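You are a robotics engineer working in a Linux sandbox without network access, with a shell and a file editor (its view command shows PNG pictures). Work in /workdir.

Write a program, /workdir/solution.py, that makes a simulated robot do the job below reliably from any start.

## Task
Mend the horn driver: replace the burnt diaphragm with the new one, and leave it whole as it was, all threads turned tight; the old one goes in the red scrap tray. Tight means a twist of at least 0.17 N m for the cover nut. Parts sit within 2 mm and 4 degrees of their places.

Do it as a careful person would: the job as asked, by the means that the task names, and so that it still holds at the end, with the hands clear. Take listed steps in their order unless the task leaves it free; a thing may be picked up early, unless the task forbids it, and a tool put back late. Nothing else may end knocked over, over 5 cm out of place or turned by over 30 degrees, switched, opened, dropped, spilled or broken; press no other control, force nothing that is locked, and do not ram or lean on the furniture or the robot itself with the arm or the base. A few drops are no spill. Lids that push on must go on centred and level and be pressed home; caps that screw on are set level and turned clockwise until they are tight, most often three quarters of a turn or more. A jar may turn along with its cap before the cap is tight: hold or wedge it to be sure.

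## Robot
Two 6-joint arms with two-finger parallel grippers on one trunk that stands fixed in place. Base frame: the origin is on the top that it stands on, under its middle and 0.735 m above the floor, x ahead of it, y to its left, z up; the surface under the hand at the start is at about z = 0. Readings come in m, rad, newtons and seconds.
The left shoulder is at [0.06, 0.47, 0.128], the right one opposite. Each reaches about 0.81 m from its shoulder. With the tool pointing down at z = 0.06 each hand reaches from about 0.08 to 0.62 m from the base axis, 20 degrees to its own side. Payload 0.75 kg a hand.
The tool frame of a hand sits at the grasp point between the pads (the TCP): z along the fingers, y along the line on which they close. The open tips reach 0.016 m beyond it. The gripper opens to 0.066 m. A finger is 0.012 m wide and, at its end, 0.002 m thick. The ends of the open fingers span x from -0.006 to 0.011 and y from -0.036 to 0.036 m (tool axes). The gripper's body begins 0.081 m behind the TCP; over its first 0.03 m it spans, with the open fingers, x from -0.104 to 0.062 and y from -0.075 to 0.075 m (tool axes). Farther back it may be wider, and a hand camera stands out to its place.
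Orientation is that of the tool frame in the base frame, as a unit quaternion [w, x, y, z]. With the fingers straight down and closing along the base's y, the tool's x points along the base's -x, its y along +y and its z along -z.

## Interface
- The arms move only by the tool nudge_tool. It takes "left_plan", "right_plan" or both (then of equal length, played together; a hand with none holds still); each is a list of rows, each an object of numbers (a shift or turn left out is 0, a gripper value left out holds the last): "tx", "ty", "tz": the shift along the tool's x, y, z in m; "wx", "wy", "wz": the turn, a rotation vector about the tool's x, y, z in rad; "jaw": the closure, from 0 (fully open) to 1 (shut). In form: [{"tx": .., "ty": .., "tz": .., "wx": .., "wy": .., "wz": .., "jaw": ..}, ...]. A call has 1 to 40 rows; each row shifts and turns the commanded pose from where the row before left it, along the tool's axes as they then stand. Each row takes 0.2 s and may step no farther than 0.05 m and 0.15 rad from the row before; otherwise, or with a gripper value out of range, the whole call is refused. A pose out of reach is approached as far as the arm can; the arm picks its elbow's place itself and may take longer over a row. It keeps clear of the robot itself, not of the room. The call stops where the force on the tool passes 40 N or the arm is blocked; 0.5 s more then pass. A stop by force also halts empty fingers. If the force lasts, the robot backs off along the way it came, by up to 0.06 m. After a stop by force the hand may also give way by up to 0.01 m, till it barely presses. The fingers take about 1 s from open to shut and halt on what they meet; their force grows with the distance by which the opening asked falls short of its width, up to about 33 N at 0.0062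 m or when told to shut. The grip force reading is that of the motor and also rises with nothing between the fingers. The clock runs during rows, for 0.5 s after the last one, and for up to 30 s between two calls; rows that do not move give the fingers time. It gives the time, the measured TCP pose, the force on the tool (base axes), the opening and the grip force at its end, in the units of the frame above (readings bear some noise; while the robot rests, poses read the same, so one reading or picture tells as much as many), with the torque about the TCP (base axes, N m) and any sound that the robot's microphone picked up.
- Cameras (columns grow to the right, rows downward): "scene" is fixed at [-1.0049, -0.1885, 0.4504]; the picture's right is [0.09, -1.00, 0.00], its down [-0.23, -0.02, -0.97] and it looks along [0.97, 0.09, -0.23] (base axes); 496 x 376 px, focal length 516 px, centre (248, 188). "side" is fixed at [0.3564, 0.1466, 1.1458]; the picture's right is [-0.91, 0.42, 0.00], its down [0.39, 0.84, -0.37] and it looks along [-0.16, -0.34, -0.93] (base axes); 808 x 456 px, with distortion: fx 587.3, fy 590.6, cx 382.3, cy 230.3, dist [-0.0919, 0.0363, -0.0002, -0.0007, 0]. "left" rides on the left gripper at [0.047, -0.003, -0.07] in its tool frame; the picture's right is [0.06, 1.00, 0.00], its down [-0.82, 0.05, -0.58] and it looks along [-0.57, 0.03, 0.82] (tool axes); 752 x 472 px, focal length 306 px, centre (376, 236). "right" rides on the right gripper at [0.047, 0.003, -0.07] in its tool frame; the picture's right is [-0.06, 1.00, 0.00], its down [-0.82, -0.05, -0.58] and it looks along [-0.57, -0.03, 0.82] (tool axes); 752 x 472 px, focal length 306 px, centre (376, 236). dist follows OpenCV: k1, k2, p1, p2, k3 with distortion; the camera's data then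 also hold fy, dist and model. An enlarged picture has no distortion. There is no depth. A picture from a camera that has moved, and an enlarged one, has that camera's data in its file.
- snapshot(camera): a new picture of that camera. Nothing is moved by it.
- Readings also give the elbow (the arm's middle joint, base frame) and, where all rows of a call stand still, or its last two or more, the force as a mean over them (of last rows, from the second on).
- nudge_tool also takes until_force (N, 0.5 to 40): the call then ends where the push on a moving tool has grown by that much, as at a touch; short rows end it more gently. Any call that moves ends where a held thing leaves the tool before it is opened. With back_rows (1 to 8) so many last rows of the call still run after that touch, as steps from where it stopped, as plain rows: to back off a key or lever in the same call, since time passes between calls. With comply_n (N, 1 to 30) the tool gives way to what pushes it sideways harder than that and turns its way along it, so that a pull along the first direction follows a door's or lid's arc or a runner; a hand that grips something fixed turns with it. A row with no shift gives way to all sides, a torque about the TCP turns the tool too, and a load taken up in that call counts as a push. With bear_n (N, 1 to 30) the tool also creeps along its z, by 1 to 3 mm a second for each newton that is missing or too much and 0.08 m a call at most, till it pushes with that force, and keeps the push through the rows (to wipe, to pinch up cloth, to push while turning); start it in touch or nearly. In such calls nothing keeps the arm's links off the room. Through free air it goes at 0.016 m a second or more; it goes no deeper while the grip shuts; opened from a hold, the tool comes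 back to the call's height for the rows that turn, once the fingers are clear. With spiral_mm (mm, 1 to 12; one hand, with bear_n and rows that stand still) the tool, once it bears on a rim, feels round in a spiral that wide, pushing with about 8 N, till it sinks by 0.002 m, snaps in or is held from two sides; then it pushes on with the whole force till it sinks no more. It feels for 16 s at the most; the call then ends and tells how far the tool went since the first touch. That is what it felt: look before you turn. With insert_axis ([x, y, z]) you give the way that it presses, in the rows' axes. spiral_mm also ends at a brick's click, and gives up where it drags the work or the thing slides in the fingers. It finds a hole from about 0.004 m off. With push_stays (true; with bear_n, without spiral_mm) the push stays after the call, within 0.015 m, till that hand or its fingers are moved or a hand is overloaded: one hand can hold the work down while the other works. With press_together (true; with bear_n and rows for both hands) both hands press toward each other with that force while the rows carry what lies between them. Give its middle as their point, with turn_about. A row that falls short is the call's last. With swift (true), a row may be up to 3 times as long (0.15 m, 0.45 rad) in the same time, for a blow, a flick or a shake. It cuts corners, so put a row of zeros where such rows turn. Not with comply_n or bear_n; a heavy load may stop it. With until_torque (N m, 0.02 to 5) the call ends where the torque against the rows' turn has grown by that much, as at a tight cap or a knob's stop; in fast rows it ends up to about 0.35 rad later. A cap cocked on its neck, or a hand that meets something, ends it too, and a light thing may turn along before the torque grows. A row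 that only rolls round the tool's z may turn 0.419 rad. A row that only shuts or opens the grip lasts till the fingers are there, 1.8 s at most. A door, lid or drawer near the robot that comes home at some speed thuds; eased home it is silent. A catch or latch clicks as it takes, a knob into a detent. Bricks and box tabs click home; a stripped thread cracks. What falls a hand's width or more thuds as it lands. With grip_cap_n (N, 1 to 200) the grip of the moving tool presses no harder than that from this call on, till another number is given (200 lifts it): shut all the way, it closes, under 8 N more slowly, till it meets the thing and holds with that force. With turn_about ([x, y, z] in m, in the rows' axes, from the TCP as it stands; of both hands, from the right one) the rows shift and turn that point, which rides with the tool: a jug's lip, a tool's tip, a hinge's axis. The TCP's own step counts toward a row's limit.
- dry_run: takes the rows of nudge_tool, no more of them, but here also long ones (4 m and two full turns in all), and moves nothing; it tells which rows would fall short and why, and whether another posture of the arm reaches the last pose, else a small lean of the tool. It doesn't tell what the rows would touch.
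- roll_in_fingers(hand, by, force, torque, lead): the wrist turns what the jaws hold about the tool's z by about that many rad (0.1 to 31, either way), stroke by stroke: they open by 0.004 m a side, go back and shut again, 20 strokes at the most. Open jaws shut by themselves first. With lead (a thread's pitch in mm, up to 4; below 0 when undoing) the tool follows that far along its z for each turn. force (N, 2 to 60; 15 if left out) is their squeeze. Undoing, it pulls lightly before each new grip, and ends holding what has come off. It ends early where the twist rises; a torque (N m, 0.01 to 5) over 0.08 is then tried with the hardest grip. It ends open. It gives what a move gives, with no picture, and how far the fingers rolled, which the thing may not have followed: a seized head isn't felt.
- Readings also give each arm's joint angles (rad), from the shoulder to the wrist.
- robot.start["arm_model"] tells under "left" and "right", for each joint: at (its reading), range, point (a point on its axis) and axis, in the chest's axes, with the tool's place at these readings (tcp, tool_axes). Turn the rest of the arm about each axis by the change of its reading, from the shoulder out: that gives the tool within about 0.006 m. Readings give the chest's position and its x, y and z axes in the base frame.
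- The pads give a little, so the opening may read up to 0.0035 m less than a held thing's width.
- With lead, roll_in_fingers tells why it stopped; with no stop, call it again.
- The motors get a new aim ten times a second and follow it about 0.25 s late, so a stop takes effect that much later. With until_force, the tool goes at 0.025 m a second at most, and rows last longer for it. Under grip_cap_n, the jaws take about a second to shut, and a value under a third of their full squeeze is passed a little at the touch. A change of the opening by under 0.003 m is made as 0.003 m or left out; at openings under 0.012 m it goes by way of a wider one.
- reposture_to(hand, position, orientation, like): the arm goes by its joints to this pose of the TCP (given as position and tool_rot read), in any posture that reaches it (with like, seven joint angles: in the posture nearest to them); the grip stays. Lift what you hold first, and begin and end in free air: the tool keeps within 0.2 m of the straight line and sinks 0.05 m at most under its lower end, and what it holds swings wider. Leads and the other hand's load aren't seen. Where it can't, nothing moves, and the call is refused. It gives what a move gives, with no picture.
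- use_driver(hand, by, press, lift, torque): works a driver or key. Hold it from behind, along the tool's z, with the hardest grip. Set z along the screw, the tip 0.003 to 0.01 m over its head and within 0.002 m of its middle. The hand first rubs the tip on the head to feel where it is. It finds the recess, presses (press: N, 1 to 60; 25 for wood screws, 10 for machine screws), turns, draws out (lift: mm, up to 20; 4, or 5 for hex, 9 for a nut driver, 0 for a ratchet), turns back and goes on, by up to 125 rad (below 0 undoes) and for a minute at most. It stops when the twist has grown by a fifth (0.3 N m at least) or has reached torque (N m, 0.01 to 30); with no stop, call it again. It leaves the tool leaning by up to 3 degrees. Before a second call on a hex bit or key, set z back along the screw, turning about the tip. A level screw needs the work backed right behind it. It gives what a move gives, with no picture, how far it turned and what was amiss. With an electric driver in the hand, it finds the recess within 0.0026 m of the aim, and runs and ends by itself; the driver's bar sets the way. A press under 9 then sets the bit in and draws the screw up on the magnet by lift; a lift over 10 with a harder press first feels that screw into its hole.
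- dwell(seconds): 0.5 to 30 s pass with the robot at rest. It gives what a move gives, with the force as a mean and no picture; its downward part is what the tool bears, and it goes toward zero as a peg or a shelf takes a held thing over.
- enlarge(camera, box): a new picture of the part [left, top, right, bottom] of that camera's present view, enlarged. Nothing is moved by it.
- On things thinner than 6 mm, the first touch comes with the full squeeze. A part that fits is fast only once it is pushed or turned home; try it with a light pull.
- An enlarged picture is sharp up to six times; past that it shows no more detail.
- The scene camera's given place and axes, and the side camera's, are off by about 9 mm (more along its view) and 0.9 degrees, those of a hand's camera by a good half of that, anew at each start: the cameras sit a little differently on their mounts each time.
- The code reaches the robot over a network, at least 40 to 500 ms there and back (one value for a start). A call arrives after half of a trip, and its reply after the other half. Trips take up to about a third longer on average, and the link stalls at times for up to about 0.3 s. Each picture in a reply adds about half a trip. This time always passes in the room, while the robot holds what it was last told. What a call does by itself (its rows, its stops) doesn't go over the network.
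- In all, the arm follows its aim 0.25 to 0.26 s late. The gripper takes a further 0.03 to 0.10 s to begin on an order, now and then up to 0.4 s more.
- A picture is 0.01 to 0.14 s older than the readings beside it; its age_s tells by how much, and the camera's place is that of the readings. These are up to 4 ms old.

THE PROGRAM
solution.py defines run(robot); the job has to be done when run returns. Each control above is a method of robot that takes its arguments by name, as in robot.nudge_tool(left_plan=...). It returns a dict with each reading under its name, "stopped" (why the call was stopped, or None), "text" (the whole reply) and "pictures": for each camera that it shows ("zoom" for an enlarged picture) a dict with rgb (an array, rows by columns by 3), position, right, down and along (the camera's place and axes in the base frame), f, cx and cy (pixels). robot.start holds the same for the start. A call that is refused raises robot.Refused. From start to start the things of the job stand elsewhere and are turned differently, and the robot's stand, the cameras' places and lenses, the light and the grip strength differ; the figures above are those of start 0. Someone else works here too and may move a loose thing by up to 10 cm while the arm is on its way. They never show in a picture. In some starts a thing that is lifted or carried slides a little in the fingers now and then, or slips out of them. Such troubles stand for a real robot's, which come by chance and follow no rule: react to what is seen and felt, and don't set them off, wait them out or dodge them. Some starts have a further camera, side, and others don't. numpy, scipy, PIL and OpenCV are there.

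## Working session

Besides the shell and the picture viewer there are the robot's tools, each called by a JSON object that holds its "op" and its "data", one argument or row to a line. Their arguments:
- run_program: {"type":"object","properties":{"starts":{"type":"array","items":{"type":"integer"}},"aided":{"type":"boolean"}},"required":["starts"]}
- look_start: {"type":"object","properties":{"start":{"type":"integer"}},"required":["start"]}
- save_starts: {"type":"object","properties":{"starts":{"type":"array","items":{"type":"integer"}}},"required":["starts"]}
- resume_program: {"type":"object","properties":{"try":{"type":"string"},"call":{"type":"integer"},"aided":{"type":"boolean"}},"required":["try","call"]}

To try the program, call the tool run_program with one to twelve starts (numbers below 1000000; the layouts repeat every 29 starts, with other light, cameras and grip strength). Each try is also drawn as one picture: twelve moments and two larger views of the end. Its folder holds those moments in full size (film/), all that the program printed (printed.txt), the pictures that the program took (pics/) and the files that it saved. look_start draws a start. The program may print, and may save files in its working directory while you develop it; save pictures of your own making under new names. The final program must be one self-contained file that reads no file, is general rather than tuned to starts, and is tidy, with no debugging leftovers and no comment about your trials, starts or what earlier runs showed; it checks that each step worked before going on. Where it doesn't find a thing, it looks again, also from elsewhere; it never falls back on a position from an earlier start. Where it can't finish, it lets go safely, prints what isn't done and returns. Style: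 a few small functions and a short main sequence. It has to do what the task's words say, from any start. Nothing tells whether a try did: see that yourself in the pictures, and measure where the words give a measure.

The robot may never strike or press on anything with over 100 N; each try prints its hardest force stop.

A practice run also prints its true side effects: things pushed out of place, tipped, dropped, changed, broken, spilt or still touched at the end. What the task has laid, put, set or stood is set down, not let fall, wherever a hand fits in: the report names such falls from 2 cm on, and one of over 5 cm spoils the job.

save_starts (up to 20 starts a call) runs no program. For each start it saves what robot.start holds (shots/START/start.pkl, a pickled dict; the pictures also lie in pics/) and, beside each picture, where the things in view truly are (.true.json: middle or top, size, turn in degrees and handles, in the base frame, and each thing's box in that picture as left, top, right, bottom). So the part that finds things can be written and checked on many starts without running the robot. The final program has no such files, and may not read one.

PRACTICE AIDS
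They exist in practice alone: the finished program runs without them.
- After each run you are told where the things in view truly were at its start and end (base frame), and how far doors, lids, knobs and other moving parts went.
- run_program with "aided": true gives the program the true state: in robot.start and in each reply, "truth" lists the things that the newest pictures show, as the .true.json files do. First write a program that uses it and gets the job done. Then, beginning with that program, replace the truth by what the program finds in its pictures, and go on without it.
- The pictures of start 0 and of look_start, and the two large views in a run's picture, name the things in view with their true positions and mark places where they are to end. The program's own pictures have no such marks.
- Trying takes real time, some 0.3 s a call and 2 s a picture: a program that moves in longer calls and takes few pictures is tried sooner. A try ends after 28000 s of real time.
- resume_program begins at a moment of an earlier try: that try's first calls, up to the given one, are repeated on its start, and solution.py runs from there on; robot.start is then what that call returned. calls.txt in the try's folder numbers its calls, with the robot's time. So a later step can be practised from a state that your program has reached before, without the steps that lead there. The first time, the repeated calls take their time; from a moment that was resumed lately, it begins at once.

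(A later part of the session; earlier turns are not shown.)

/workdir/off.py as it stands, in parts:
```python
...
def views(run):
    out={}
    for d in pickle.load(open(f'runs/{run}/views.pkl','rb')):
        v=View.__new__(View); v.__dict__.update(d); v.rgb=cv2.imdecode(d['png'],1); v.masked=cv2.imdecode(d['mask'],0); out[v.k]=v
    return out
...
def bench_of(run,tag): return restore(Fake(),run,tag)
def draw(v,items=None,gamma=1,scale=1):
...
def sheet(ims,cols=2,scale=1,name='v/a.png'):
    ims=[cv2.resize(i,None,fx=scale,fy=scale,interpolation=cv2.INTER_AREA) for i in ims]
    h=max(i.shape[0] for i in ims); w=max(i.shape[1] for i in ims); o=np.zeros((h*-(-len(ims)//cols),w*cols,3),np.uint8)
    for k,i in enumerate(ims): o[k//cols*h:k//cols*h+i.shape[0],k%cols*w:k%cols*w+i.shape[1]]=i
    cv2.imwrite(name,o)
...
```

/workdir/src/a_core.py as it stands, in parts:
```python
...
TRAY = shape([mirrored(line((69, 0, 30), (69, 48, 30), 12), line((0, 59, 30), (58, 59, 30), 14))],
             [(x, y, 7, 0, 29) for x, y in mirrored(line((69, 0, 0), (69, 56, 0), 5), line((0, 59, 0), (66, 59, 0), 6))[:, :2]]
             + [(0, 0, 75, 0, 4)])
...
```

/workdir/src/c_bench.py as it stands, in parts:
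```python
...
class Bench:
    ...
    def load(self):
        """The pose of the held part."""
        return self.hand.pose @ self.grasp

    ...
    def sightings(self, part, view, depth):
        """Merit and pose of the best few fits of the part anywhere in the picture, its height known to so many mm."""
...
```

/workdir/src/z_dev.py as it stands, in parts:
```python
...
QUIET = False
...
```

```bash
cd /workdir && cat src/c_bench.py
```

```text
# ---------------------------------------------------------------- what is where

LOOKOUTS = [(0.13, -0.2), (0.15, -0.36), (0.28, -0.2), (0.3, -0.4), (0.22, -0.02), (0, -0.25)]
CELL = 5 * MM
CELLS = grid(0.6, 0, CELL).reshape(-1, round(len(grid(0.6, 0, CELL)) ** 0.5), 3)


def cells_of(points):
    columns, rows = np.moveaxis(((points - CELLS[0, 0]) / CELL).round().astype(int)[..., :2], -1, 0)
    return rows.clip(0, len(CELLS) - 1), columns.clip(0, len(CELLS) - 1)


def relief(solids):
    """The height of these solids over each cell of the table."""
    heights = np.zeros(CELLS.shape[:2])
    for x, y, radius, _, top in solids:
        heights = np.maximum(heights, top * (norm(CELLS[..., :2] - (x, y), axis=2) < radius))
    return heights


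def distinct(scored, differ):
    """The poses in the order of their scores, without those that are like a better one."""
    frames = [frame for _, frame in sorted(scored, key=itemgetter(0), reverse=True)]
    while frames:
        yield frames[0]
        frames = [frame for frame in frames[1:] if differ(frames[0], frame)]


def trials(part, view, spots, pitch):
    """Score and pose of the part on the best of these spots, for attitudes so many degrees apart."""
    middle = spots.mean(0)
    small = view.shrunk(min(20 * (45 / pitch) ** 0.5 / (part.width or part.radius) / view.scale(middle), 1))
    return [small.best_shift(part.core, part.lying(attitude, middle), spots - middle)
            for attitude in (tumbles(pitch) if part.width else turns(UP, 90, pitch / 3))]


def examine(part, view, spot, depth):
    """Merit and pose of the best fit of the part at about this spot, in any attitude."""
    size, sigma = part.width or part.radius, spread(20, depth, 8 if part.width else 4, 4)
    found, fits = trials(part, view, spot + grid(size / 2, 0, size / 20), 15), []
    small = view.shrunk(min(35 / size / view.scale(spot), 1))
    for guess in islice(distinct(found, lambda one, other: one[:3, 2] @ other[:3, 2] < 0.85), 6):
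        _, seen = small.locate(part.model, guess, 3, depth, sigma, part.spins)
        _, seen = view.locate(part.model, seen, 2, 0, sigma, part.spins)
        fits.append((view.merit(part.model, seen) * (abs(offset(seen, guess)[1]) < (depth + 12) * MM), seen))
    return max(fits, key=itemgetter(0))


class Bench:
    """The driver, its parts and the room around them, as the hand's camera has seen them."""

    def __init__(self, hand):
        self.hand, self.held, self.grasp, self.askew = hand, None, None, False
        self.driver = Part("driver", DRIVER, is_red, (10, 86), 180)
        self.tray = Part("scrap tray", TRAY, is_red, (42, 10), 180)
        self.cover = Part("cover", COVER, is_metal, (20, 13), 180, 58, 15)
        self.old = Part("burnt diaphragm", DIAPHRAGM, is_burnt, (22.5, 12), 0, 50, 15.5)
        self.new = Part("new diaphragm", DIAPHRAGM, is_blue, (22.5, 12), 0, 50, 15.5)
        self.nuts = [Part(f"{which} nut", NUT, is_metal, (8, 9), 30, 24.2, 9) for which in ("first", "second")]
        self.parts = [self.tray, self.cover, self.old, self.new, *self.nuts]
        self.clutter = np.zeros(CELLS.shape[:2])

    @property
    def load(self):
        """The pose of the held part."""
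        return self.hand.pose @ self.grasp

    def over_driver(self, frame):
        return offset(frame, self.driver.place)[0] < 60 * MM

    def solids(self, without=()):
        """The solids of the driver's body and of the parts that lie about."""
        things = [(part.model, part.place) for part in self.parts if part not in (*without, self.held)]
        things = [placed(*thing) for thing in [(BODY, self.driver.place), *things] if thing[1] is not None]
        return np.vstack([STAND.solids[:0]] + [thing.solids for thing in things])

    def look(self):
        """A picture, by which the grasp on a held part and, over the driver, the hand's pose are mended."""
        view = self.hand.look()
        if self.held:
            self.check_grasp(view)
        if self.over_driver(self.hand.pose) and not self.sight_driver(view):
            raise Trouble("the driver is not to be seen under the hand")
        return view

    def check_grasp(self, view):
        part, guess = self.held, self.load
        if self.hand.gap < 3 * MM:
            raise Slipped(f"the {part.name} slipped out")
        spins = turns(UP, min(part.period // 2, 15), 3)
        match, seen = view.locate(part.model, guess, 4, 4, spread(5, 5, 3, 2), spins)
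        for angle in sorted(range(-100, 101, 10), key=abs):
            if match < 0.65:
                guess = self.hand.pose @ swung(self.grasp, angle * DEG)
                trial = view.locate(part.model, guess, 10, 10, spread(10, 10, 6, 2), spins)
                match, seen = trial if view.merit(part.model, trial[1]) > view.merit(part.model, seen) else (match, seen)
        if match > 0.45:
            self.grasp = inv(self.hand.pose) @ seen
        self.askew = match <= 0.45 or tilt(hand_down((0, 0, 0), 0) @ self.grasp) > 12 * DEG
        for x, _, radius, foot, top in part.model.solids:
            view.mask(carried(seen, np.vstack([rim(radius, z, x, 16)[:, :3] for z in (foot, top)])), 7)

    def sight_driver(self, view):
        """Mend the hand's pose by the driver's body, which is bolted down; tell whether it was seen."""
        place = self.driver.place
        body = Shape(BODY.edges, placed(Shape(BODY.edges, self.solids()), inv(place)).solids)
        match, seen = view.locate(body, place, 4, 2, spread(3, 3, 0.7, 0.7))
        if match < 0.85:
            wide = view.locate(body, place, 24, 10, spread(15, 10, 3, 3), turns(UP, 6, 2))
            match, seen = wide if wide[0] > match + 0.05 else (match, seen)
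        if match > 0.55:
            self.hand.correct(view, seen, place)
        return match > 0.55

    def sees(self, part, view, reach):
        """Tell whether the part is within so many mm of its place, and note where it is."""
        match, seen = view.locate(part.model, part.place, reach, min(reach, 6), spread(reach, 5, 2, 2), part.spins)
        shown, painted = view.coloured(part.colour, carried(seen, part.paint))
        found = match > (0.5 if part is self.cover else 0.6) and painted.sum() >= 0.4 * shown.sum()
        if found:
            part.place = seen
        return found

    def footing(self, part, places):
        """How high the part would stand at these places."""
        return relief(self.solids([part, *[other for other in self.parts if not other.sits]]))[cells_of(places)]

    def candidates(self, part, view):
        """Places on the table or the driver that show the part's colour amid bare table or known things."""
        places = grid(0.4, 0, max(part.width / 12, 2 * MM) if part.width else 2.5 * MM) + (*view.camera[:2, 3], 0)
        places[:, 2] = self.footing(part, places)
        places = places[view.coloured(is_metal, places + part.paint.mean(0))[1]]
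        places = places[view.coloured(part.colour, places[:, None] + part.paint)[1].mean(1) > 0.3]
        sighted = Shape(np.c_[places + part.paint.mean(0), places], self.solids([part]))
        places = view.unhidden(sighted, np.eye(4))[:, 3:]
        around = places[:, None] + rim(part.radius + 12 * MM, 0, count=12)[:, :3]
        shown, bare = view.coloured(is_table, around)
        known = shown & (relief(self.solids([part]))[cells_of(around)] > 0)
        return places[(bare | known).sum(1) > 0.4 * shown.sum(1)]

    def hunches(self, part, view):
        """Rough poses of the part in the picture, the likeliest first."""
        places = self.candidates(part, view)
        keys = places[:, :2] // (30 * MM) @ (1000, 1)
        found = [max(trials(part, view, places[keys == key], 45), key=itemgetter(0)) for key in np.unique(keys)]
        return distinct(found, lambda one, other: norm(part.middle(one) - part.middle(other)) > part.radius)

    def sightings(self, part, view, depth):
        """Merit and pose of the best few fits of the part anywhere in the picture, its height known to so many mm."""
        others = [other.middle(other.place) for other in self.parts
                  if other is not part and other.place is not None and other.width >= part.width > 0]
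        for hunch in islice(self.hunches(part, view), 8 if part.width else 3):
            middle = part.middle(hunch)
            close = self.hand.close_up(view, middle) if part.width else view
            merit, seen = examine(part, close, (*middle[:2], self.footing(part, middle)), depth)
            if all(norm((part.middle(seen) - other) * (1, 1, 1.8)) > 22 * MM for other in others):
                yield merit, seen

    def spot(self, part, views, depth=6):
        """The part's likeliest pose in these pictures, or None; the better it shows, the fewer of them are used."""
        merit, best = 0.5, None
        for count, view in enumerate(views):
            for sighting in self.sightings(part, view, depth):
                merit, best = max((merit, best), sighting, key=itemgetter(0))
                if best is not None and merit > 0.72 - 0.04 * count:
                    return best
        return best

    def viewpoints(self, middle, height, back):
        """Pictures of the bench around this pose, looking each way from so far back."""
        for yaw in yaw_of(self.hand.pose) + np.arange(6) * 60 * DEG:
            goal = hand_down(carried(yawed((*middle[:2, 3], height), yaw), (-back, 0, 0)), yaw)
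            if self.handy(goal) and self.crowding(self.ground(), goal, OPEN) == 0 and self.hand.reaches(goal):
                self.travel(goal)
                yield self.overlook()

    def overlook(self):
        view = self.hand.look()
        self.sight_driver(view)
        return view

    def find(self, part, views):
        """Look for a part in these pictures and then from elsewhere, and note where it is."""
        rings = [(self.hand.pose, 0.18, 0.07), (self.hand.pose, HIGH, 0.07), (self.driver.place, HIGH, -0.08)]
        seen = self.spot(part, chain(views, *[self.viewpoints(*ring) for ring in rings]))
        if seen is None:
            raise Trouble(f"the {part.name} is not to be found")
        about = part.place is not None and abs(wrap(yaw_of(seen) - yaw_of(part.place))) > np.pi / 2
        part.place = seen @ HALF_TURN if about else seen

    def find_driver(self):
        calibrated = False
        self.hand.jaws(OPEN)
        for lookout in LOOKOUTS:
            self.hand.travel(hand_down((*lookout, HIGH), 0), HIGH)
            calibrated = calibrated or self.hand.calibrate()
            view = self.hand.look()
            seen = self.spot(self.driver, [view], 20) if calibrated else None
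            if seen is not None:
                self.driver.place = yawed((*seen[:2, 3], 0), yaw_of(seen))
                return self.hand.correct(view, seen, self.driver.place)
        raise Trouble("the driver is not to be found")

    def square_up(self):
        """Place the driver by two sights of it from apart, since positions read truer than angles."""
        place, read, local = self.driver.place, [], []
        yaw = bearing(place[:2, 3] - self.hand.shoulder)
        for back in (180 * MM, 30 * MM):
            self.hand.travel(hand_down(carried(yawed((*place[:2, 3], HIGH), yaw), (-back, 0, 0)), yaw), HIGH)
            view = self.hand.look()
            if not self.sight_driver(view):
                raise Trouble("the driver is not to be seen again")
            read.append(self.hand.reading[:3, 3])
            local.append(carried(inv(place), self.hand.pose[:3, 3]))
        yaw = bearing(read[1] - read[0]) - bearing(local[1] - local[0])
        self.driver.place = yawed((*carried(yawed(read[1], yaw), -local[1])[:2], 0), yaw)
        self.hand.correct(view, place, self.driver.place)

    def survey(self):
        """Find the driver, the new diaphragm and the tray, and map whatever else stands on the table."""
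        self.find_driver()
        self.square_up()
        for part, seat in zip((self.old, self.cover, *self.nuts), (DIAPHRAGM_SEAT, COVER_SEAT, *NUT_SEATS)):
            part.place, part.seat = self.driver.place @ seat, self.driver.place @ seat
        self.new.seat = self.old.seat
        views = list(self.viewpoints(self.driver.place, HIGH, 70 * MM))
        self.map_clutter(views)
        for part in (self.new, self.tray):
            self.find(part, views)
            part.place = yawed((*part.middle(part.place)[:2], 0), yaw_of(part.place))
        self.map_clutter(views)

    def map_clutter(self, views):
        """Take what is neither bare table nor a known thing for something tall with steep sides."""
        shown, bare = np.any([view.coloured(is_table, CELLS) for view in views], 0)
        known = relief(np.vstack([self.solids(), STAND.solids])) > 0
        free = bare | (distance_transform_edt(~known) * CELL < 20 * MM)
        taken = cv2.morphologyEx((shown & ~free).astype(np.uint8), cv2.MORPH_OPEN, np.ones((3, 3))) > 0
        taken = distance_transform_edt(~taken) < distance_transform_edt(~free)
        self.clutter = np.minimum(distance_transform_edt(taken) * CELL * 3, HIGH - 40 * MM)

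    def ground(self, without=()):
        return np.maximum(self.clutter, relief(np.vstack([self.solids(without), STAND.solids])))

    def crowding(self, ground, tool, gap):
        """How deep the hand at this pose would dip into things, the more so the nearer to them it is."""
        hull = hand_hull(gap)
        points = carried(tool, hull) - np.outer(hull[:, 2] < -50 * MM, (0, 0, 10 * MM))
        if self.held:
            points = np.r_[points, self.held.corners(tool @ self.grasp)]
        ring = rim(1, 0, count=8)[:, :3]
        return sum(weight * (ground[cells_of(points[:, None] + margin * ring)] - points[:, 2:]).clip(0).sum() / 800
                   for margin, weight in ((3 * MM, 30), (10 * MM, 5), (20 * MM, 1)))

    def travel(self, goal):
        """Go to the goal by the lowest way that has room."""
        ground, start, step = self.ground(), self.hand.pose, self.hand.crossing(goal)

        def cost(height):
            way = [plumb(moved(start, share * step), height) for share in np.linspace(0, 1, 12)]
            return sum(self.crowding(ground, tool, self.hand.gap) for tool in way) + 0.01 * height
        self.hand.travel(goal, min(np.linspace(CARRY, HIGH, 6), key=cost))

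    def handy(self, tool):
        """Whether the arm would be neither stretched nor cramped at this pose."""
        wrist = carried(tool, (0, 0, -0.2))[:2]
        return 0.17 < norm(wrist - self.hand.shoulder) < 0.52 and norm(wrist) > 60 * MM and abs(self.hand.wrist(tool)) < 2.8

    def roomiest(self, options, tools_of, gap, without=None, toll=lambda option: 0):
        """The option whose poses of the hand are in reach and have most room, need least turning and cost least toll."""
        ground = self.ground([without])

        def cost(option):
            tools = tools_of(option)
            return sum(self.crowding(ground, tool, gap) + 0.002 * (not self.handy(tool)) for tool in tools) \
                + 1e-5 * abs(wrap(yaw_of(tools[0]) - yaw_of(self.hand.pose))) + toll(option)
        for option in sorted(options, key=cost):
            if all(self.hand.reaches(tool) for tool in tools_of(option)):
                return option
        raise Trouble("the hand does not reach there")

    def free_spots(self, part):
        """Places on the table near the hand, each with a toll for its distance and for want of room for the part."""
        room = np.minimum(distance_transform_edt(self.ground() == 0) * CELL, norm(CELLS, axis=2) - 0.1) - part.radius
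        tolls = (norm(CELLS[..., :2] - self.hand.pose[:2, 3], axis=2) + 6 * (35 * MM - room).clip(0)).ravel() / 100
        return [(CELLS.reshape(-1, 3)[cell], tolls[cell]) for cell in tolls.argsort()[:600:5]]
```

```bash
cd /workdir && cat src/d_job.py; cat src/z_dev.py; cat src/t8.py; cat src/t12.py; cat mk.sh
```

```text
# ---------------------------------------------------------------- taking and setting down

FORCE = 12
LEANS = np.array([-46, -25, -12, 0, 12, 25, 37]) * DEG     # about the fingers' closing line, as far as the table allows


def opening(part):
    return min(part.width + 12 * MM, OPEN)


def grip_pose(part, yaw, back=0, lean=0):
    """The fingers at the part's waist, their ends clear of what it lies on; or so far back from there."""
    waist = carried(part.place, (0, 0, part.waist * (1 + min(part.place[2, 2], 0) / 2)))
    tool = hand_down(waist, yaw) @ pose(turn=(0, lean, 0)) @ pose((0, 0, -PINCH))
    room = carried(tool, hand_hull(0)[:4])[:, 2].min() - part.corners(part.place)[:, 2].min()
    return raised(tool, max(2.5 * MM - room, 0)) @ pose((0, 0, -back))


def grip_way(bench, part):
    """Yaw and lean of a hand that closes across the part's axis; it leans for room, or if the part is upside down."""
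    axis = part.place[:3, 2]
    if abs(axis[2]) < 0.85:
        yaws = bearing(axis) + np.array([0, np.pi])
    else:
        yaws = yaw_of(part.place) + np.arange(0, 360, 180 if part.sits else part.period or 15) * DEG

    def tools_of(way):
        return [grip_pose(part, way[0], back, way[1]) for back in (0, 40 * MM)]

    def toll(way):
        return 0.04 * max(tools_of(way)[0][:3, 2] @ axis - 0.8, 0) + 0.001 * abs(way[1])
    return bench.roomiest(product(yaws, [0] if part.sits else LEANS), tools_of, opening(part), part, toll)


def search(bench, part):
    hand = bench.hand
    hand.go(plumb(hand.pose, max(hand.pose[2, 3], 0.15)), 8 * MM)
    hand.jaws(OPEN)
    bench.find(part, [bench.overlook()])


def reach_for(bench, part):
    """Put the open fingers around the part, sighting it on the way down and finding it anew if it has gone."""
    hand = bench.hand
    for _ in range(5):
        hand.jaws(opening(part))
        yaw, lean = grip_way(bench, part)
        bench.travel(grip_pose(part, yaw, 40 * MM, lean))
        for back, reach in ((18 * MM, 15), (0, 5), (0, 4)):
            if not bench.sees(part, bench.look(), reach):
                break
            hand.go(grip_pose(part, yaw, back, lean), 3 * MM if back else 0.8 * MM, pace=6 * MM)
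        else:
            return
        search(bench, part)
    raise Trouble(f"the {part.name} cannot be reached")


def grip(bench, part):
    hand = bench.hand
    hand.jaws(0)
    if abs(hand.gap - part.width) > 4 * MM:
        raise Slipped(f"the {part.name} is not between the fingers")
    bench.held, bench.grasp = part, inv(hand.pose) @ part.place


def note_seat(part):
    """Keep where a seated part is seen, so that the camera's bias cancels when it is put back."""
    if part.sits:
        part.seat[:3, 3] += (part.place - part.seat)[:3, 3].clip(-0.8 * MM, 0.8 * MM)


def take(bench, part):
    reach_for(bench, part)
    note_seat(part)
    grip(bench, part)
    bench.hand.rise(20 * MM, pace=4 * MM)
    sight_load(bench)


def holding(bench, place, height=0):
    """The hand's pose that holds its part so high over this place."""
    return raised(place, height) @ inv(bench.grasp)


def facing(bench, spot, yaw):
    """The held part standing level on this spot, turned as it is when the hand has this yaw."""
    return yawed(spot, yaw - yaw_of(inv(bench.grasp)))


def release(bench, gap):
    bench.held.place, bench.held = bench.load, None
    bench.hand.jaws(gap)


def settled(grasp):
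    """The grasp once the part has swung between the pads so far that the hand can lean enough to stand it level."""
    skew = np.arctan2(grasp[0, 2], -grasp[2, 2])
    return swung(grasp, skew - skew.clip(LEANS[0], LEANS[-1]))


def landing(bench, spot, yaw):
    """The hand's poses where its part touches down, and where that has rolled over its edge to stand on the spot."""
    part, upright = bench.held, inv(settled(bench.grasp))
    end = yawed(spot, yaw - yaw_of(upright)) @ upright
    load = end @ bench.grasp
    way = (part.radius * np.tan(tilt(load) / 2) + part.waist) * load[:2, 2]
    return pose((*way, spot[2] - part.corners(load)[:, 2].min())) @ end, end


def set_down(bench, spot, yaw):
    """Stand the held part on this spot, and see that it stays."""
    hand, part = bench.hand, bench.held
    bench.travel(raised(landing(bench, spot, yaw)[0], 30 * MM))
    bench.look()
    start, end = landing(bench, spot, yaw)
    hand.go(raised(start, 8 * MM), pace=8 * MM)
    hand.press(FORCE if bench.askew else 4, (end - start)[:3, 3] * (1, 1, 0))
    if bench.askew:
        bench.grasp = settled(bench.grasp)
        bench.look()
    release(bench, opening(part))
    hand.back_off(40 * MM)
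    if not (bench.sees(part, bench.look(), 10) and tilt(part.place) < 12 * DEG):
        raise Slipped(f"the {part.name} did not stay as it was put")


def park(bench):
    yaws = yaw_of(bench.hand.pose) + np.arange(8 if bench.askew else 1) * 45 * DEG
    options = [(spot, yaw, toll) for spot, toll in bench.free_spots(bench.held) for yaw in yaws]
    best = bench.roomiest(options, lambda option: landing(bench, *option[:2]), opening(bench.held), toll=itemgetter(2))
    set_down(bench, *best[:2])


def scrap(bench):
    tray = bench.tray
    for _ in range(4):
        yaw = bench.roomiest(yaw_of(tray.place) + np.array([0.5, -0.5]) * np.pi,
                             lambda yaw: landing(bench, tray.place[:3, 3] + (0, 0, 4 * MM), yaw), OPEN)
        bench.travel(raised(landing(bench, tray.place[:3, 3], yaw)[1], 70 * MM))
        view = bench.look()
        if bench.sees(tray, view, 15):
            return set_down(bench, tray.place[:3, 3] + (0, 0, 4 * MM), yaw)
        bench.find(tray, [view])
    raise Trouble("the scrap tray cannot be reached")


def sight_load(bench):
    bench.look()
    if bench.askew:
        raise Slipped(f"the {bench.held.name} sits askew in the fingers")


def sink(bench, place, lead_in):
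    """Lower the held part in short steps, centring it by sight before each; tell whether it got down."""
    hand, heights = bench.hand, [np.inf, np.inf]
    for _ in range(24):
        sight_load(bench)
        beside, above = offset(bench.load, place)
        print('      sink', fmt(step_between(place, bench.load)), hand.reply['right_ft_force'], hand.lag * 1e3)
        if above < 0.8 * MM:
            return beside < 1.5 * MM
        if beside < 0.7 * MM or not lead_in < above < lead_in + 6 * MM:
            if heights[-2] - above < 1 * MM:
                break
            heights.append(above)
            above = max(above - 4 * MM, -1 * MM)
        hand.check(hand.shift(hand.eased(raised(place, above), bench.load), pace=2 * MM))
    return False


def lower_onto(bench, place, lead_in):
    """Bring the held part down onto its place on the driver; lift it again if it lands beside."""
    hand = bench.hand
    for _ in range(4):
        bench.travel(holding(bench, place, lead_in + 16 * MM))
        sight_load(bench)
        way_up = hand.eased(raised(hand.pose, lead_in + 7 * MM))
        hand.go(moved(holding(bench, place), way_up), pace=3 * MM)
        if sink(bench, place, lead_in):
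            return
    raise Trouble(f"the {bench.held.name} does not go onto its seat")


def install(bench, lead_in):
    """Seat the held part on the driver, let go and see that it sits."""
    part, spot = bench.held, bench.held.seat[:3, 3]
    yaws = yaw_of(holding(bench, part.seat) if part.period else part.seat) + np.array([0, np.pi])
    yaw = bench.roomiest(yaws, lambda yaw: landing(bench, spot, yaw)[1:], bench.hand.gap,
                         toll=lambda yaw: 1e-4 * (yaw - yaws[0]))
    lower_onto(bench, facing(bench, spot, yaw), lead_in)
    release(bench, opening(part))
    bench.hand.rise(25 * MM, pace=6 * MM)
    if not (bench.sees(part, bench.look(), 6) and part.sits):
        raise Slipped(f"the {part.name} does not sit on its seat")


# ---------------------------------------------------------------- the nuts

PITCH, THREAD = 1 * MM, 6 * MM                            # a nut rises so far in a turn, and until it is free
SWING, NUT_GAP = 30 * DEG, 33 * MM                        # the fingers' room beside the cover
TWIST = 0.26                                              # N m beyond the wrist's friction, well over the 0.17 asked


def stroke(way):
    """Rows that turn a nut by a sixth of a turn, clockwise for way 1, and bring the open fingers back."""
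    turn = [{"wz": way * SWING / 1.5, "tz": way * PITCH / 18}] * 3
    return [{"jaw": 1}, *turn, {}, {"jaw": 1 - NUT_GAP / OPEN}] + [{"wz": -way * SWING / 1.5}] * 3


def nut_yaw(bench, nut):
    """The middle of the hand's swing at this nut: camera outward, unless the wrist would run out."""
    yaws = yaw_of(nut.seat) + np.array([0, np.pi])
    return min(yaws, key=lambda yaw: max(abs(bench.hand.wrist(hand_down(nut.seat[:3, 3], yaw))) + SWING, 2.8))


def gauge(bench, nut):
    """How high the nut stands over its seat."""
    for reach in (4, 8):
        if bench.sees(nut, bench.look(), reach) and offset(nut.place, nut.seat)[0] < 3 * MM:
            return offset(nut.place, nut.seat)[1]
    raise Slipped(f"the {nut.name} is not on its stud")


def straddle(bench, nut, swing):
    goal = grip_pose(nut, nut_yaw(bench, nut) + swing)
    if not bench.hand.near(goal, 1.5 * MM, 3 * DEG):
        bench.hand.go(goal, 0.8 * MM, pace=6 * MM)


def spin(bench, nut, way, count):
    """Turn the nut by so many strokes, and give its height then."""
    straddle(bench, nut, way * SWING)
    bench.hand.check(bench.hand.play(stroke(way) * count))
    return gauge(bench, nut)


def unscrew(bench, nut):
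    """Undo the nut by a good turn more than it takes to rise off its thread, and lift it from the stud."""
    hand, yaw = bench.hand, nut_yaw(bench, nut) + SWING
    hand.jaws(NUT_GAP)
    bench.travel(grip_pose(nut, yaw, 50 * MM))
    for height in (16 * MM, 0):
        bench.look()
        hand.go(grip_pose(nut, yaw, height), 3 * MM if height else 1.5 * MM, pace=6 * MM)
    gauge(bench, nut)
    note_seat(nut)
    if not any(spin(bench, nut, -1, 4) > THREAD - 0.6 * PITCH for _ in range(14)):
        raise Trouble(f"the {nut.name} does not come undone")
    for _ in range(2):
        spin(bench, nut, -1, 4)
    straddle(bench, nut, -SWING)
    grip(bench, nut)
    hand.play([{"wz": -SWING / 1.5}] * 3, touching=True)
    hand.check(hand.shift(hand.eased(raised(hand.pose, 8 * MM)), pace=2 * MM))
    hand.rise(12 * MM, pace=4 * MM)
    bench.look()


def screw_on(bench):
    """Set the held nut on its stud, run it nearly down and tighten it."""
    hand, nut = bench.hand, bench.held
    lower_onto(bench, facing(bench, nut.seat[:3, 3] + (0, 0, THREAD), nut_yaw(bench, nut) + SWING), 2 * MM)
    hand.play([{"wz": SWING / 1.5}] * 3, touching=True)
    release(bench, NUT_GAP)
    height = gauge(bench, nut)
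    for _ in range(14):
        count = min(4, int(6 * (height / PITCH - 0.5)))
        if count < 1:
            return tighten(bench, nut)
        height = spin(bench, nut, 1, count)
    raise Trouble(f"the {nut.name} does not run down")


def twist_after(hand, turn):
    hand.play([{"wz": turn}], touching=True)
    return hand.twist


def tighten(bench, nut):
    """Turn on by feel, in smaller steps once the nut bites, until it holds against the full twist."""
    hand, end = bench.hand, nut_yaw(bench, nut) - SWING
    for _ in range(12):
        straddle(bench, nut, SWING + 4 * DEG)
        friction = np.mean([twist_after(hand, 1.5 * DEG) for _ in range(5)][1:])
        hand.jaws(0)
        felt = [0, 0]
        while np.mean(felt[-2:]) < TWIST and wrap(yaw_of(hand.pose) - end) > 4 * DEG and len(felt) < 40:
            felt.append(twist_after(hand, (2 if felt[-1] > 0.07 else 7) * DEG) - friction)
        print('felt', round(friction, 3), np.array(felt))
        hand.jaws(NUT_GAP)
        if abs(gauge(bench, nut)) < 0.7 * MM and np.mean(felt[-2:]) >= TWIST:
            return hand.rise(40 * MM, pace=8 * MM)
    raise Trouble(f"the {nut.name} does not get tight")


# ---------------------------------------------------------------- the job

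def fetch(bench, part):
    on_stud = part in bench.nuts and offset(part.place, part.seat)[0] < 3 * MM
    (unscrew if on_stud else take)(bench, part)


def recover(bench, part):
    """Set down a part that sits badly in the fingers, or find one that has left them."""
    if bench.held and bench.hand.gap > 3 * MM:
        return park(bench)
    bench.held = None
    bench.hand.jaws(opening(part))
    if not bench.sees(part, bench.look(), 15):
        search(bench, part)


def move(bench, part, deliver):
    """Fetch a part and deliver it; if it slips on the way, take it up again."""
    for attempt in range(12):
        try:
            if attempt:
                recover(bench, part)
            fetch(bench, part)
            return deliver(bench)
        except Slipped as slip:
            print(slip)
    raise Trouble(f"the {part.name} keeps slipping")


def withdraw(bench):
    """Set down what is still held and take the hand clear."""
    hand = bench.hand
    with suppress(Trouble):
        if bench.held:
            park(bench)
    if bench.held:
        hand.toward(raised(hand.pose, -hand.pose[2, 3]), pace=10 * MM, until_force=10)
        release(bench, opening(bench.held))
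    hand.toward(plumb(hand.pose, max(hand.pose[2, 3], 0.22)))


def steps(bench):
    moves = [(f"take off the {nut.name}", nut, park) for nut in bench.nuts]
    moves += [("take off the cover", bench.cover, park),
              ("scrap the burnt diaphragm", bench.old, scrap),
              ("fit the new diaphragm", bench.new, partial(install, lead_in=7 * MM)),
              ("put the cover on", bench.cover, partial(install, lead_in=14 * MM))]
    moves += [(f"tighten the {nut.name}", nut, screw_on) for nut in bench.nuts]
    return [("find the parts", bench.survey), *[(name, partial(move, bench, *how)) for name, *how in moves]]


def run(robot):
    bench = Bench(Hand(robot))
    todo = steps(bench)
    try:
        while todo:
            todo[0][1]()
            todo.pop(0)
        print("The driver is mended.")
    except (Trouble, robot.Refused) as trouble:
        print(f"Gave up, because {trouble}. Not done: {', '.join(name for name, _ in todo)}.")
    withdraw(bench)


# ---- development only
import pickle, time, sys, traceback
np.set_printoptions(precision=2, suppress=True, linewidth=170)
class Spy:
    def __init__(s, robot):
        s.robot, s.start, s.Refused, s.log, s.base, s.views, s.fits = robot, robot.start, robot.Refused, [('start', {}, robot.start)], 0, [], []
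    def __getattr__(s, name):
        def call(**kw):
            r = getattr(s.robot, name)(**kw)
            if name == 'dry_run' and 'every row' not in r['text'] and not QUIET: print('    dry_run', r['text'][28:110].replace('\n', ' '))
            s.log.append((name, kw, {k: v for k, v in r.items() if k != 'pictures'}))
            if name == 'nudge_tool' and (r['stopped'] or extra(r)): print('  !', s.n, r['stopped'], extra(r), r['right_ft_force'], r['right_finger_gap'])
            return r
        return call
    @property
    def n(s): return s.base + len(s.log) - 1
    def save(s):
        pickle.dump([(a, b, {k: v for k, v in r.items() if k != 'pictures'}) for a, b, r in s.log], open('log.pkl', 'wb'))
        s.pack(0); pickle.dump(s.views, open('views.pkl', 'wb'))
    def pack(s, keep):
        for i, v in enumerate(s.views[:len(s.views) - keep]):
            if isinstance(v, dict): continue
            d = {k: x for k, x in v.__dict__.items() if k not in ('slopes', 'grain', 'rgb', 'masked')}
            d['png'] = cv2.imencode('.png', v.rgb)[1]; d['mask'] = cv2.imencode('.png', v.masked)[1]; s.views[i] = d
_look = Hand.look
def _spy_look(self, *a, **k):
    v = _look(self, *a, **k); r = self.robot
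    v.k, v.truth, v.gap, v.mount, v.camera0, v.fits = r.n, r.log[-1][2].get('truth'), self.gap, self.mount, v.camera, []; r.views.append(v); r.pack(2); return v
Hand.look = _spy_look
def mname(m):
    for n in ('COVER', 'NUT', 'DIAPHRAGM', 'TRAY', 'DRIVER'):
        if m.edges.shape == globals()[n].edges.shape and np.allclose(m.edges, globals()[n].edges): return n
    return 'BODY' if m.edges.shape == BODY.edges.shape else 'other'
QUIET = False
_locate = View.locate
def _spy_locate(self, model, guess, flat, *a, **k):
    m, f = _locate(self, model, guess, flat, *a, **k); who = sys._getframe(1).f_code.co_name
    if hasattr(self, 'fits') and who != 'examine': self.fits.append((mname(model), inv(self.camera) @ f, m, who))
    if not QUIET and who != 'examine' and (who != 'sight_driver' or 0.3 < m < 0.65) and (who != 'check_grasp' or flat < 5 or m > 0.5): print('   ', getattr(self, 'k', ''), who, mname(model), flat, round(m, 2), fmt(step_between(guess, f)), 'at', f[:3, 3]*1e3)
    return m, f
View.locate = _spy_locate
def fmt(step): return f"{step[:3]*1e3} mm {step[3:]/DEG} deg"
_sightings = Bench.sightings
def _spy_sightings(self, part, view, depth):
    for m, f in _sightings(self, part, view, depth):
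        if not QUIET and m > 0.4: print('    sighting', getattr(view, 'k', ''), part.name, round(float(m), 2), 'tilt', round(tilt(f) / DEG), (part.middle(f) * 1e3).round().astype(int).tolist())
        if hasattr(view, 'fits') and m > 0.4: view.fits.append((mname(part.model), inv(view.camera) @ f, m, 'sightings'))
        yield m, f
Bench.sightings = _spy_sightings
def state(hand, tag='', ref=None):
    r = hand.reply
    print(hand.robot.n, tag, 't', r['time_s'], fmt(step_between(ref, hand.pose)) if ref is not None else hand.pose[:3,3]*1e3, 'yaw', round(yaw_of(hand.pose)/DEG), 'lean', round(180 - tilt(hand.pose)/DEG), 'F', r['right_ft_force'], 'gap', r['right_finger_gap'])
def extra(r): return [l for l in r['text'].split('\n') if not l.startswith(("left", "right", "chest", "time_s", "stops so far", "stopped in"))] or ''
def truth(robot, name):
    for n, kw, r in robot.log[::-1]:
        if r.get('truth'): return [(t.get('centre'), t['yaw'], t.get('tilt'), t.get('foot_top_z')) for t in r['truth'] if t['name'] == name]
def trace(owner, name):
    get, put = (owner.get, owner.__setitem__) if isinstance(owner, dict) else (partial(getattr, owner), partial(setattr, owner))
    f = get(name)
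    def g(*a, **k):
        hand = a[0] if isinstance(a[0], Hand) else a[0].hand
        try: out = f(*a, **k)
        except Exception as e:
            state(hand, f'{name} RAISED {e!r}'); raise
        state(hand, name + ' ' + ' '.join(x.name for x in a if isinstance(x, Part)) + ('' if out is None or isinstance(out, (np.ndarray, View)) else f' -> {round(out*1e3, 2) if isinstance(out, float) else out}')); return out
    put(name, g)
def keep(bench, tag):
    hand = bench.hand; robot = hand.robot; print('CHECKPOINT', tag, robot.n)
    data = lambda o: {k: v for k, v in o.__dict__.items() if isinstance(v, (np.ndarray, dict, float, int, tuple, type(None)))}
    start = {k: v for k, v in robot.start.items()}
    h = data(hand); h['reply'] = {k: v for k, v in hand.reply.items() if k != 'pictures'}
    pickle.dump(dict(hand=h, start=start, n=robot.n, bench=data(bench), parts={p.name: {k: v for k, v in data(p).items() if k not in ('model', 'paint', 'period', 'width', 'waist', 'core')} for p in [bench.driver] + bench.parts}), open(f'ck_{tag}.pkl', 'wb'))
def restore(robot, run, tag):
    s = pickle.load(open(f'/workdir/runs/{run}/ck_{tag}.pkl', 'rb'))
    robot.start, robot.base = s['start'], s['n']
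    hand = Hand(robot); hand.__dict__.update(s['hand']); bench = Bench(hand); bench.__dict__.update(s['bench'])
    for p in [bench.driver] + bench.parts: p.__dict__.update(s['parts'][p.name])
    bench.new.seat = bench.old.seat
    return bench
def run(robot):
    spy = Spy(robot); out = sys.stdout; sys.stdout = open('trace.txt', 'w')
    try: main(spy)
    except Exception: traceback.print_exc(file=sys.stdout)
    finally:
        spy.save(); sys.stdout.close(); sys.stdout = out
        L = open('trace.txt').read().split('\n')
        print('\n'.join([l[:150] for l in L if 'RAISED' in l or l.startswith(('  !', 'the '))][:8] + [l[:150] for l in L if l.startswith('=====')][-1:] + L[-2:]))
RESUME = None
def main(robot):
    for n in ('find_driver', 'square_up', 'find', 'travel'): trace(Bench, n)
    for n in ('reach_for', 'grip', 'set_down', 'lower_onto', 'install', 'gauge', 'unscrew', 'tighten', 'release', 'recover'): trace(globals(), n)
    bench = restore(robot, RESUME[0], RESUME[1]) if RESUME else Bench(Hand(robot))
    try:
        for k, (name, step) in enumerate(steps(bench)):
            if RESUME and k <= RESUME[1]: continue
            print('=====', k, name, 'real', round(time.time() - T0), 'cpu', round(time.process_time())); step(); keep(bench, k)
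    except Exception: traceback.print_exc(file=sys.stdout); withdraw(bench); print('FAILED', name); return
    withdraw(bench); print('ALL DONE')
T0 = time.time()
def true_of(hand, part):
    name = {'cover': 'back cover', 'first nut': 'cover nut', 'second nut': 'cover nut'}.get(part.name, part.name)
    T = hand.robot.snapshot(camera='right').get('truth') or []
    return sorted([(t['centre'], t['yaw'], t['tilt'], t['foot_top_z']) for t in T if t['name'] == name], key=lambda t: norm(np.array(t[0])[:2] - part.place[:2, 3]))[:1]
def invert(part):
    top = part.model.solids[:, 4].max(); F = pose((0, 0, top), (0, np.pi, 0)); s = part.model.solids.copy(); s[:, 3:] = top - s[:, :2:-1]
    part.model = Shape(placed(part.model, F).edges, s, True); part.place = part.place @ F; part.paint = carried(F, part.paint); vars(part).pop('core', None)
    part.waist, part.other = getattr(part, 'other', {13: 0.006, 22: 0.012, 26: 0.013}[round(top * 1e3)]), part.waist
_press = Hand.press; CAP = 200
def _spy_press(self, force, drag):
    a = self.pose
    if force > 4 and CAP < 200: self.play([{'jaw': 1}, {}, {}], grip_cap_n=CAP, touching=True)
    _press(self, force, drag); print('    press', force, CAP, drag * 1e3, fmt(step_between(a, self.pose)), self.reply['right_ft_force'], self.gap, self.reply['right_finger_force'])
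    if force > 4 and CAP < 200: self.play([{}], grip_cap_n=200, touching=True)
Hand.press = _spy_press
def turn_over(bench, part, tag):
    for attempt in range(4):
        try:
            if attempt: recover(bench, part)
            before = round(tilt(part.place) / DEG); reach_for(bench, part); grip(bench, part); bench.hand.rise(20 * MM, pace=4 * MM); bench.look()
            skew = round(np.arctan2(bench.grasp[0, 2], -bench.grasp[2, 2]) / DEG)
            try: park(bench); return
            finally: print('ROLL', tag, part.name, FORCE, CAP, 'from', before, 'skew', skew, 'believed', round(tilt(part.place) / DEG), 'truth', true_of(bench.hand, part), bench.hand.robot.n)
        except Slipped as e: print(e)
def main(robot):
    global FORCE, CAP
    FORCE, CAP = [(12, 200), (7, 12), (18, 200)][int(abs(robot.start['right_position'][0] * 1e4 + robot.start['right_position'][1] * 1e4) + 0.5) % 3]
    for n in ('find',): trace(Bench, n)
    for n in ('reach_for', 'grip', 'set_down', 'recover', 'unscrew'): trace(globals(), n)
    bench = Bench(Hand(robot)); todo = steps(bench)
    for k, part in enumerate((bench.new, bench.nuts[0], None, bench.cover)):
        print('=====', k, todo[k][0], 'real', round(time.time() - T0), 'cpu', round(time.process_time())); todo[k][1](); keep(bench, k)
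        if part:
            try:
                invert(part)
                try: turn_over(bench, part, 'flip')
                finally: invert(part)
                turn_over(bench, part, 'right')
            except Exception: traceback.print_exc(file=sys.stdout); withdraw(bench)
    print('===== end', 'real', round(time.time() - T0), 'cpu', round(time.process_time())); print('ALL DONE')
#!/bin/bash
cd /workdir/src; cat a_core.py b_hand.py $(ls [c-y]_*.py 2>/dev/null) z_dev.py $1 > ../solution.py; python3 -c "import ast;ast.parse(open('../solution.py').read())"
```

```bash
cd /workdir && cat off.py; echo ------; cat /tmp/reg.py; echo ------; cat /tmp/a.py; echo ------; cat ed.py; ls runs | tail -30
```

```text
import sys,pickle,glob
src=''.join(open(f).read() for f in ['src/a_core.py','src/b_hand.py']+sorted(glob.glob('src/[c-s]_*.py'))+['src/z_dev.py'])
exec(src)
def views(run):
    out={}
    for d in pickle.load(open(f'runs/{run}/views.pkl','rb')):
        v=View.__new__(View); v.__dict__.update(d); v.rgb=cv2.imdecode(d['png'],1); v.masked=cv2.imdecode(d['mask'],0); out[v.k]=v
    return out
def log(run): return pickle.load(open(f'runs/{run}/log.pkl','rb'))
class Fake: pass
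def bench_of(run,tag): return restore(Fake(),run,tag)
def draw(v,items=None,gamma=1,scale=1):
    im=(255*(v.rgb[...,::-1]/255.)**gamma).astype(np.uint8)
    if scale!=1: im=cv2.resize(im,None,fx=scale,fy=scale,interpolation=cv2.INTER_CUBIC)
    txt=''
    if items is None:
        items=[(globals()[n],v.camera@f) for n,f,m,w in v.fits if n!='other']; txt=' '.join(f'{n[:3]}{m:.2f}' for n,f,m,w in v.fits)
    for k,it in enumerate(items):
        u=v.outline(*it)[1] if isinstance(it,tuple) else v.pixels(it)
        for a in np.round((u+.5)*scale-.5).astype(int): cv2.circle(im,tuple(map(int,a)),1,[(0,255,0),(0,0,255),(255,255,0),(255,0,255),(0,255,255)][k%5],-1)
    cv2.putText(im,f'{v.k} {txt}',(5,20),0,.7,(0,255,255),2)
    return im
def sheet(ims,cols=2,scale=1,name='v/a.png'):
    ims=[cv2.resize(i,None,fx=scale,fy=scale,interpolation=cv2.INTER_AREA) for i in ims]
    h=max(i.shape[0] for i in ims); w=max(i.shape[1] for i in ims); o=np.zeros((h*-(-len(ims)//cols),w*cols,3),np.uint8)
    for k,i in enumerate(ims): o[k//cols*h:k//cols*h+i.shape[0],k%cols*w:k%cols*w+i.shape[1]]=i
    cv2.imwrite(name,o)
def ground_pic(b,scale=3):
    g=b.ground(); im=cv2.applyColorMap((np.sqrt(g/0.4).clip(0,1)*255).astype(np.uint8),cv2.COLORMAP_JET)
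    im=im[10:170,90:239]
    return cv2.resize(np.ascontiguousarray(im[::-1]),None,fx=scale,fy=scale,interpolation=cv2.INTER_NEAREST)
Hand.close_up=lambda s,v,p: v
------
# regression: survey searches and local fits on stored views
exec(open('off.py').read()); QUIET=True; cv2.setNumThreads(1)
for run in sys.argv[1:]:
    V=views(run); b=bench_of(run,0); ks=[k for k in sorted(V) if k<=pickle.load(open(f'runs/{run}/ck_0.pkl','rb'))['n']]
    for p in b.parts+[b.driver]: vars(p).pop('core',None)
    true={p:p.place for p in (b.driver,b.new,b.tray)}; line=run
    vs=[V[k] for k in ks if V[k].camera0[2,3]>0.3 and norm(V[k].camera[:3,3])>0.01]
    first=V[ks[0]]; first.camera=first.camera0; first.masked[:]=vs[0].masked
    keep={p:p.place for p in b.parts+[b.driver]}
    for p in keep: p.place=None
    t=time.process_time(); S=list(b.sightings(b.driver,first,20)); line+=f' driver {[(round(float(m),2),round(offset(f,true[b.driver])[0]*1e3)) for m,f in S]} {time.process_time()-t:.0f}s'
    for p in keep: p.place=keep[p]
    for p in (b.new,b.tray):
        p.place=None; line+='\n    '+p.name; t=time.process_time()
        for v in vs[2:]: line+=' '+str([(round(float(m),2),round(norm((p.middle(f)-true[p][:3,3])[:2])*1e3),round(tilt(f)/DEG)) for m,f in b.sightings(p,v,6) if m>0.3]).replace(' ','')
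        p.place=true[p]; line+=f' {time.process_time()-t:.0f}s'
    print(line,flush=True)
------
exec(open('off.py').read()); QUIET=True; ims=[]
for run,i in (('022_start14',4),('022_start11',4),('021_start63',1),('021_start41',1)):
    V=views(run); b=bench_of(run,0); ks=[k for k in sorted(V) if k<=pickle.load(open(f'runs/{run}/ck_0.pkl','rb'))['n']]
    vs=[V[k] for k in ks if V[k].camera0[2,3]>0.3 and norm(V[k].camera[:3,3])>0.01]; v=vs[2+i]; vars(b.tray).pop('core',None); old=b.tray.place; b.tray.place=None
    S=list(b.sightings(b.tray,v,6)); print([(round(m,2),(f[:3,3]*1e3).round()) for m,f in S],old[:3,3]*1e3,[t['centre'] for t in v.truth or [] if 'tray' in t['name']])
    ims.append(draw(v,[(TRAY,f) for m,f in S],0.8))
sheet(ims,2)
------
class Ed:
    def __init__(s,f): s.f=f; s.s=open(f).read()
    def sub(s,a,b):
        assert a in s.s,a; s.s=s.s.replace(a,b); s.w()
    def between(s,a,b,new):
        i=s.s.index(a); j=s.s.index(b,i) if b else len(s.s); s.s=s.s[:i]+new+s.s[j:]; s.w()
    def w(s): open(s.f,'w').write(s.s)
A,B,C,D,Z=[Ed('/workdir/src/'+n) for n in ('a_core.py','b_hand.py','c_bench.py','d_job.py','z_dev.py')]
017_start7
018_start4
019_start4
020_start31
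020_start41
020_start52
020_start63
020_start74
020_start85
021_start107
021_start31
021_start41
021_start52
021_start63
021_start74
021_start85
021_start96
022_start11
022_start12
022_start13
022_start14
022_start15
022_start16
022_start17
022_start19
022_start20
022_start21
022_start8
022_start9
023_start31
```

```bash
cd /workdir && grep -n "def candidates" -A48 old/src3/c_bench.py; grep -n "def survey" -A22 old/src3/c_bench.py
```

```text
96:    def candidates(self, part, view):
97-        """Places on the table or the driver that show the part's colour amid bare table or known things."""
98-        places = grid(0.35, 0, 2.5 * MM) + (*view.camera[:2, 3], 0)
99-        places[:, 2] = self.footing(part, places)
100-        places = places[view.coloured(part.colour, places[:, None] + part.paint)[1].mean(1) > 0.6]
101-        around = places[:, None] + rim(part.radius + 12 * MM, 0, count=12)[:, :3]
102-        shown, bare = view.coloured(is_table, around)
103-        known = shown & (relief(self.solids([part]))[cells_of(around)] > 0)
104-        return places[(bare | known).sum(1) > 0.4 * shown.sum(1)]
105-
106-    def footing(self, part, places):
107-        """How high the part would stand at these places."""
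108-        return relief(self.solids([part, *[other for other in self.parts if not other.sits]]))[cells_of(places)]
109-
110-    def sightings(self, part, view, depth):
111-        """Merit and pose of the best few fits of the part anywhere in the picture, its height known to so many mm."""
112-        places = self.candidates(part, view)
113-        twins = [nut.place for nut in self.nuts if part in self.nuts and nut is not part]
114-        for _ in range(4):
115-            if len(places) == 0:
116-                return
117-            guess = view.search(part.model, pose(places[0]), places - places[0], turns(UP, part.period // 2, 6))
118-            seen, match = view.locate(part.model, guess, 6, depth, spread(20, depth, 4, 2), turns(UP, 6, 2))
119-            standing = abs(offset(seen, guess)[1]) < (depth + 8) * MM and tilt(seen) < 9 * DEG
120-            if match > 0.62 and standing and all(offset(seen, twin)[0] > 20 * MM for twin in twins):
121-                yield match * len(view.outline(part.model, seen)[0]) / len(view.unhidden(part.model, seen)), seen
122-            places = places[norm(places - guess[:3, 3], axis=1) > 30 * MM]
123-
124-    def spot(self, part, views, depth=6):
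125-        """The part's likeliest pose in these pictures, or None; the better it shows, the fewer of them are used."""
126-        best, best_merit = None, 0.48
127-        for count, view in enumerate(views):
128-            for merit, seen in self.sightings(part, view, depth):
129-                if merit > 0.85:
130-                    return seen
131-                if merit > best_merit:
132-                    best, best_merit = seen, merit
133-            if best is not None and best_merit > 0.8 - 0.1 * count:
134-                break
135-        return best
136-
137-    def viewpoints(self, middle, height, back):
138-        """Pictures of the bench around this pose, looking each way from so far back."""
139-        for yaw in yaw_of(self.hand.pose) + np.arange(6) * 60 * DEG:
140-            goal = hand_down(carried(yawed((*middle[:2, 3], height), yaw), (-back, 0, 0)), yaw)
141-            if self.reachable(goal) and self.crowding(self.ground(), goal, OPEN) == 0:
142-                self.travel(goal)
143-                view = self.hand.look()
144-                self.sight_driver(view)
185:    def survey(self):
186-        """Find the driver, the new diaphragm and the tray, and map whatever else stands on the table."""
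187-        self.find_driver()
188-        self.square_up()
189-        for part, seat in zip((self.old, self.cover, *self.nuts), (DIAPHRAGM_SEAT, COVER_SEAT, *NUT_SEATS)):
190-            part.place, part.seat = self.driver.place @ seat, self.driver.place @ seat
191-        self.new.seat = self.old.seat
192-        views = list(self.viewpoints(self.driver.place, HIGH, 70 * MM))
193-        self.map_clutter(views)
194-        for part in (self.new, self.tray):
195-            self.find(part, views)
196-        self.map_clutter(views)
197-
198-    def map_clutter(self, views):
199-        """Take what is neither bare table nor a known thing for something tall with steep sides."""
200-        shown, bare = np.any([view.coloured(is_table, CELLS) for view in views], 0)
201-        known = relief(np.vstack([self.solids(), STAND.solids])) > 0
202-        free = bare | (distance_transform_edt(~known) * CELL < 20 * MM)
203-        taken = cv2.morphologyEx((shown & ~free).astype(np.uint8), cv2.MORPH_OPEN, np.ones((3, 3))) > 0
204-        taken = distance_transform_edt(~taken) < distance_transform_edt(~free)
205-        self.clutter = np.minimum(distance_transform_edt(taken) * CELL * 3, HIGH - 40 * MM)
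206-
207-    def ground(self, without=()):
```

```bash
cd /workdir && export OMP_NUM_THREADS=1 && cat > /tmp/a.py <<'E'
exec(open('off.py').read()); QUIET=True; ims=[]
for run,i in (('022_start14',4),('022_start11',4),('021_start63',1),('021_start41',1)):
    V=views(run); b=bench_of(run,0); ks=[k for k in sorted(V) if k<=pickle.load(open(f'runs/{run}/ck_0.pkl','rb'))['n']]
    vs=[V[k] for k in ks if V[k].camera0[2,3]>0.3 and norm(V[k].camera[:3,3])>0.01]; v=vs[2+i]; vars(b.tray).pop('core',None); old=b.tray.place; b.tray.place=None
    S=list(b.sightings(b.tray,v,6)); print([(round(m,2),(f[:3,3]*1e3).round()) for m,f in S],old[:3,3]*1e3,[t for t in v.truth or [] if 'tray' in t['name']])
    ims.append(draw(v,[(TRAY,f) for m,f in S],0.8))
sheet(ims,2)
E
python3 /tmp/a.py
```

```text
[(np.float64(0.88), array([ 321., -262.,  -39.])), (np.float64(0.81), array([ 290., -228.,  -42.])), (np.float64(0.63), array([137., -80.,  52.]))] [ 294.83 -237.31    0.  ] [{'name': 'red scrap tray', 'top': [0.293, -0.237, 0.004], 'size': [0.128, 0.108], 'yaw': -45.0}, {'name': 'red scrap tray', 'centre': [0.293, -0.237, 0.015], 'size': [0.14, 0.12, 0.03], 'yaw': -45.0, 'tilt': 0, 'foot_top_z': [0.0, 0.03]}]
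[(np.float64(0.69), array([ 223., -135.,   58.])), (np.float64(0.0), array([ 216., -130.,   13.])), (np.float64(0.13), array([ -72., -422.,  -30.]))] [ 367.29 -303.54    0.  ] [{'name': 'red scrap tray', 'top': [0.364, -0.308, 0.004], 'size': [0.128, 0.108], 'yaw': -45.0}, {'name': 'red scrap tray', 'centre': [0.364, -0.308, 0.015], 'size': [0.14, 0.12, 0.03], 'yaw': -45.0, 'tilt': 0, 'foot_top_z': [0.0, 0.03]}]
[(np.float64(0.0), array([ 371., -304.,   -5.])), (np.float64(0.9), array([ 346., -287.,  -23.]))] [ 370.85 -304.18    0.  ] [{'name': 'red scrap tray', 'top': [0.364, -0.308, 0.004], 'size': [0.128, 0.108], 'yaw': -45.0}, {'name': 'red scrap tray', 'centre': [0.364, -0.308, 0.015], 'size': [0.14, 0.12, 0.03], 'yaw': -45.0, 'tilt': 0, 'foot_top_z': [0.0, 0.03]}]
[(np.float64(0.46), array([ 298., -240.,  -32.]))] [ 298.67 -244.8     0.  ] [{'name': 'red scrap tray', 'top': [0.293, -0.237, 0.004], 'size': [0.128, 0.108], 'yaw': -45.0}, {'name': 'red scrap tray', 'centre': [0.293, -0.237, 0.015], 'size': [0.14, 0.12, 0.03], 'yaw': -45.0, 'tilt': 0, 'foot_top_z': [0.0, 0.03]}]
```

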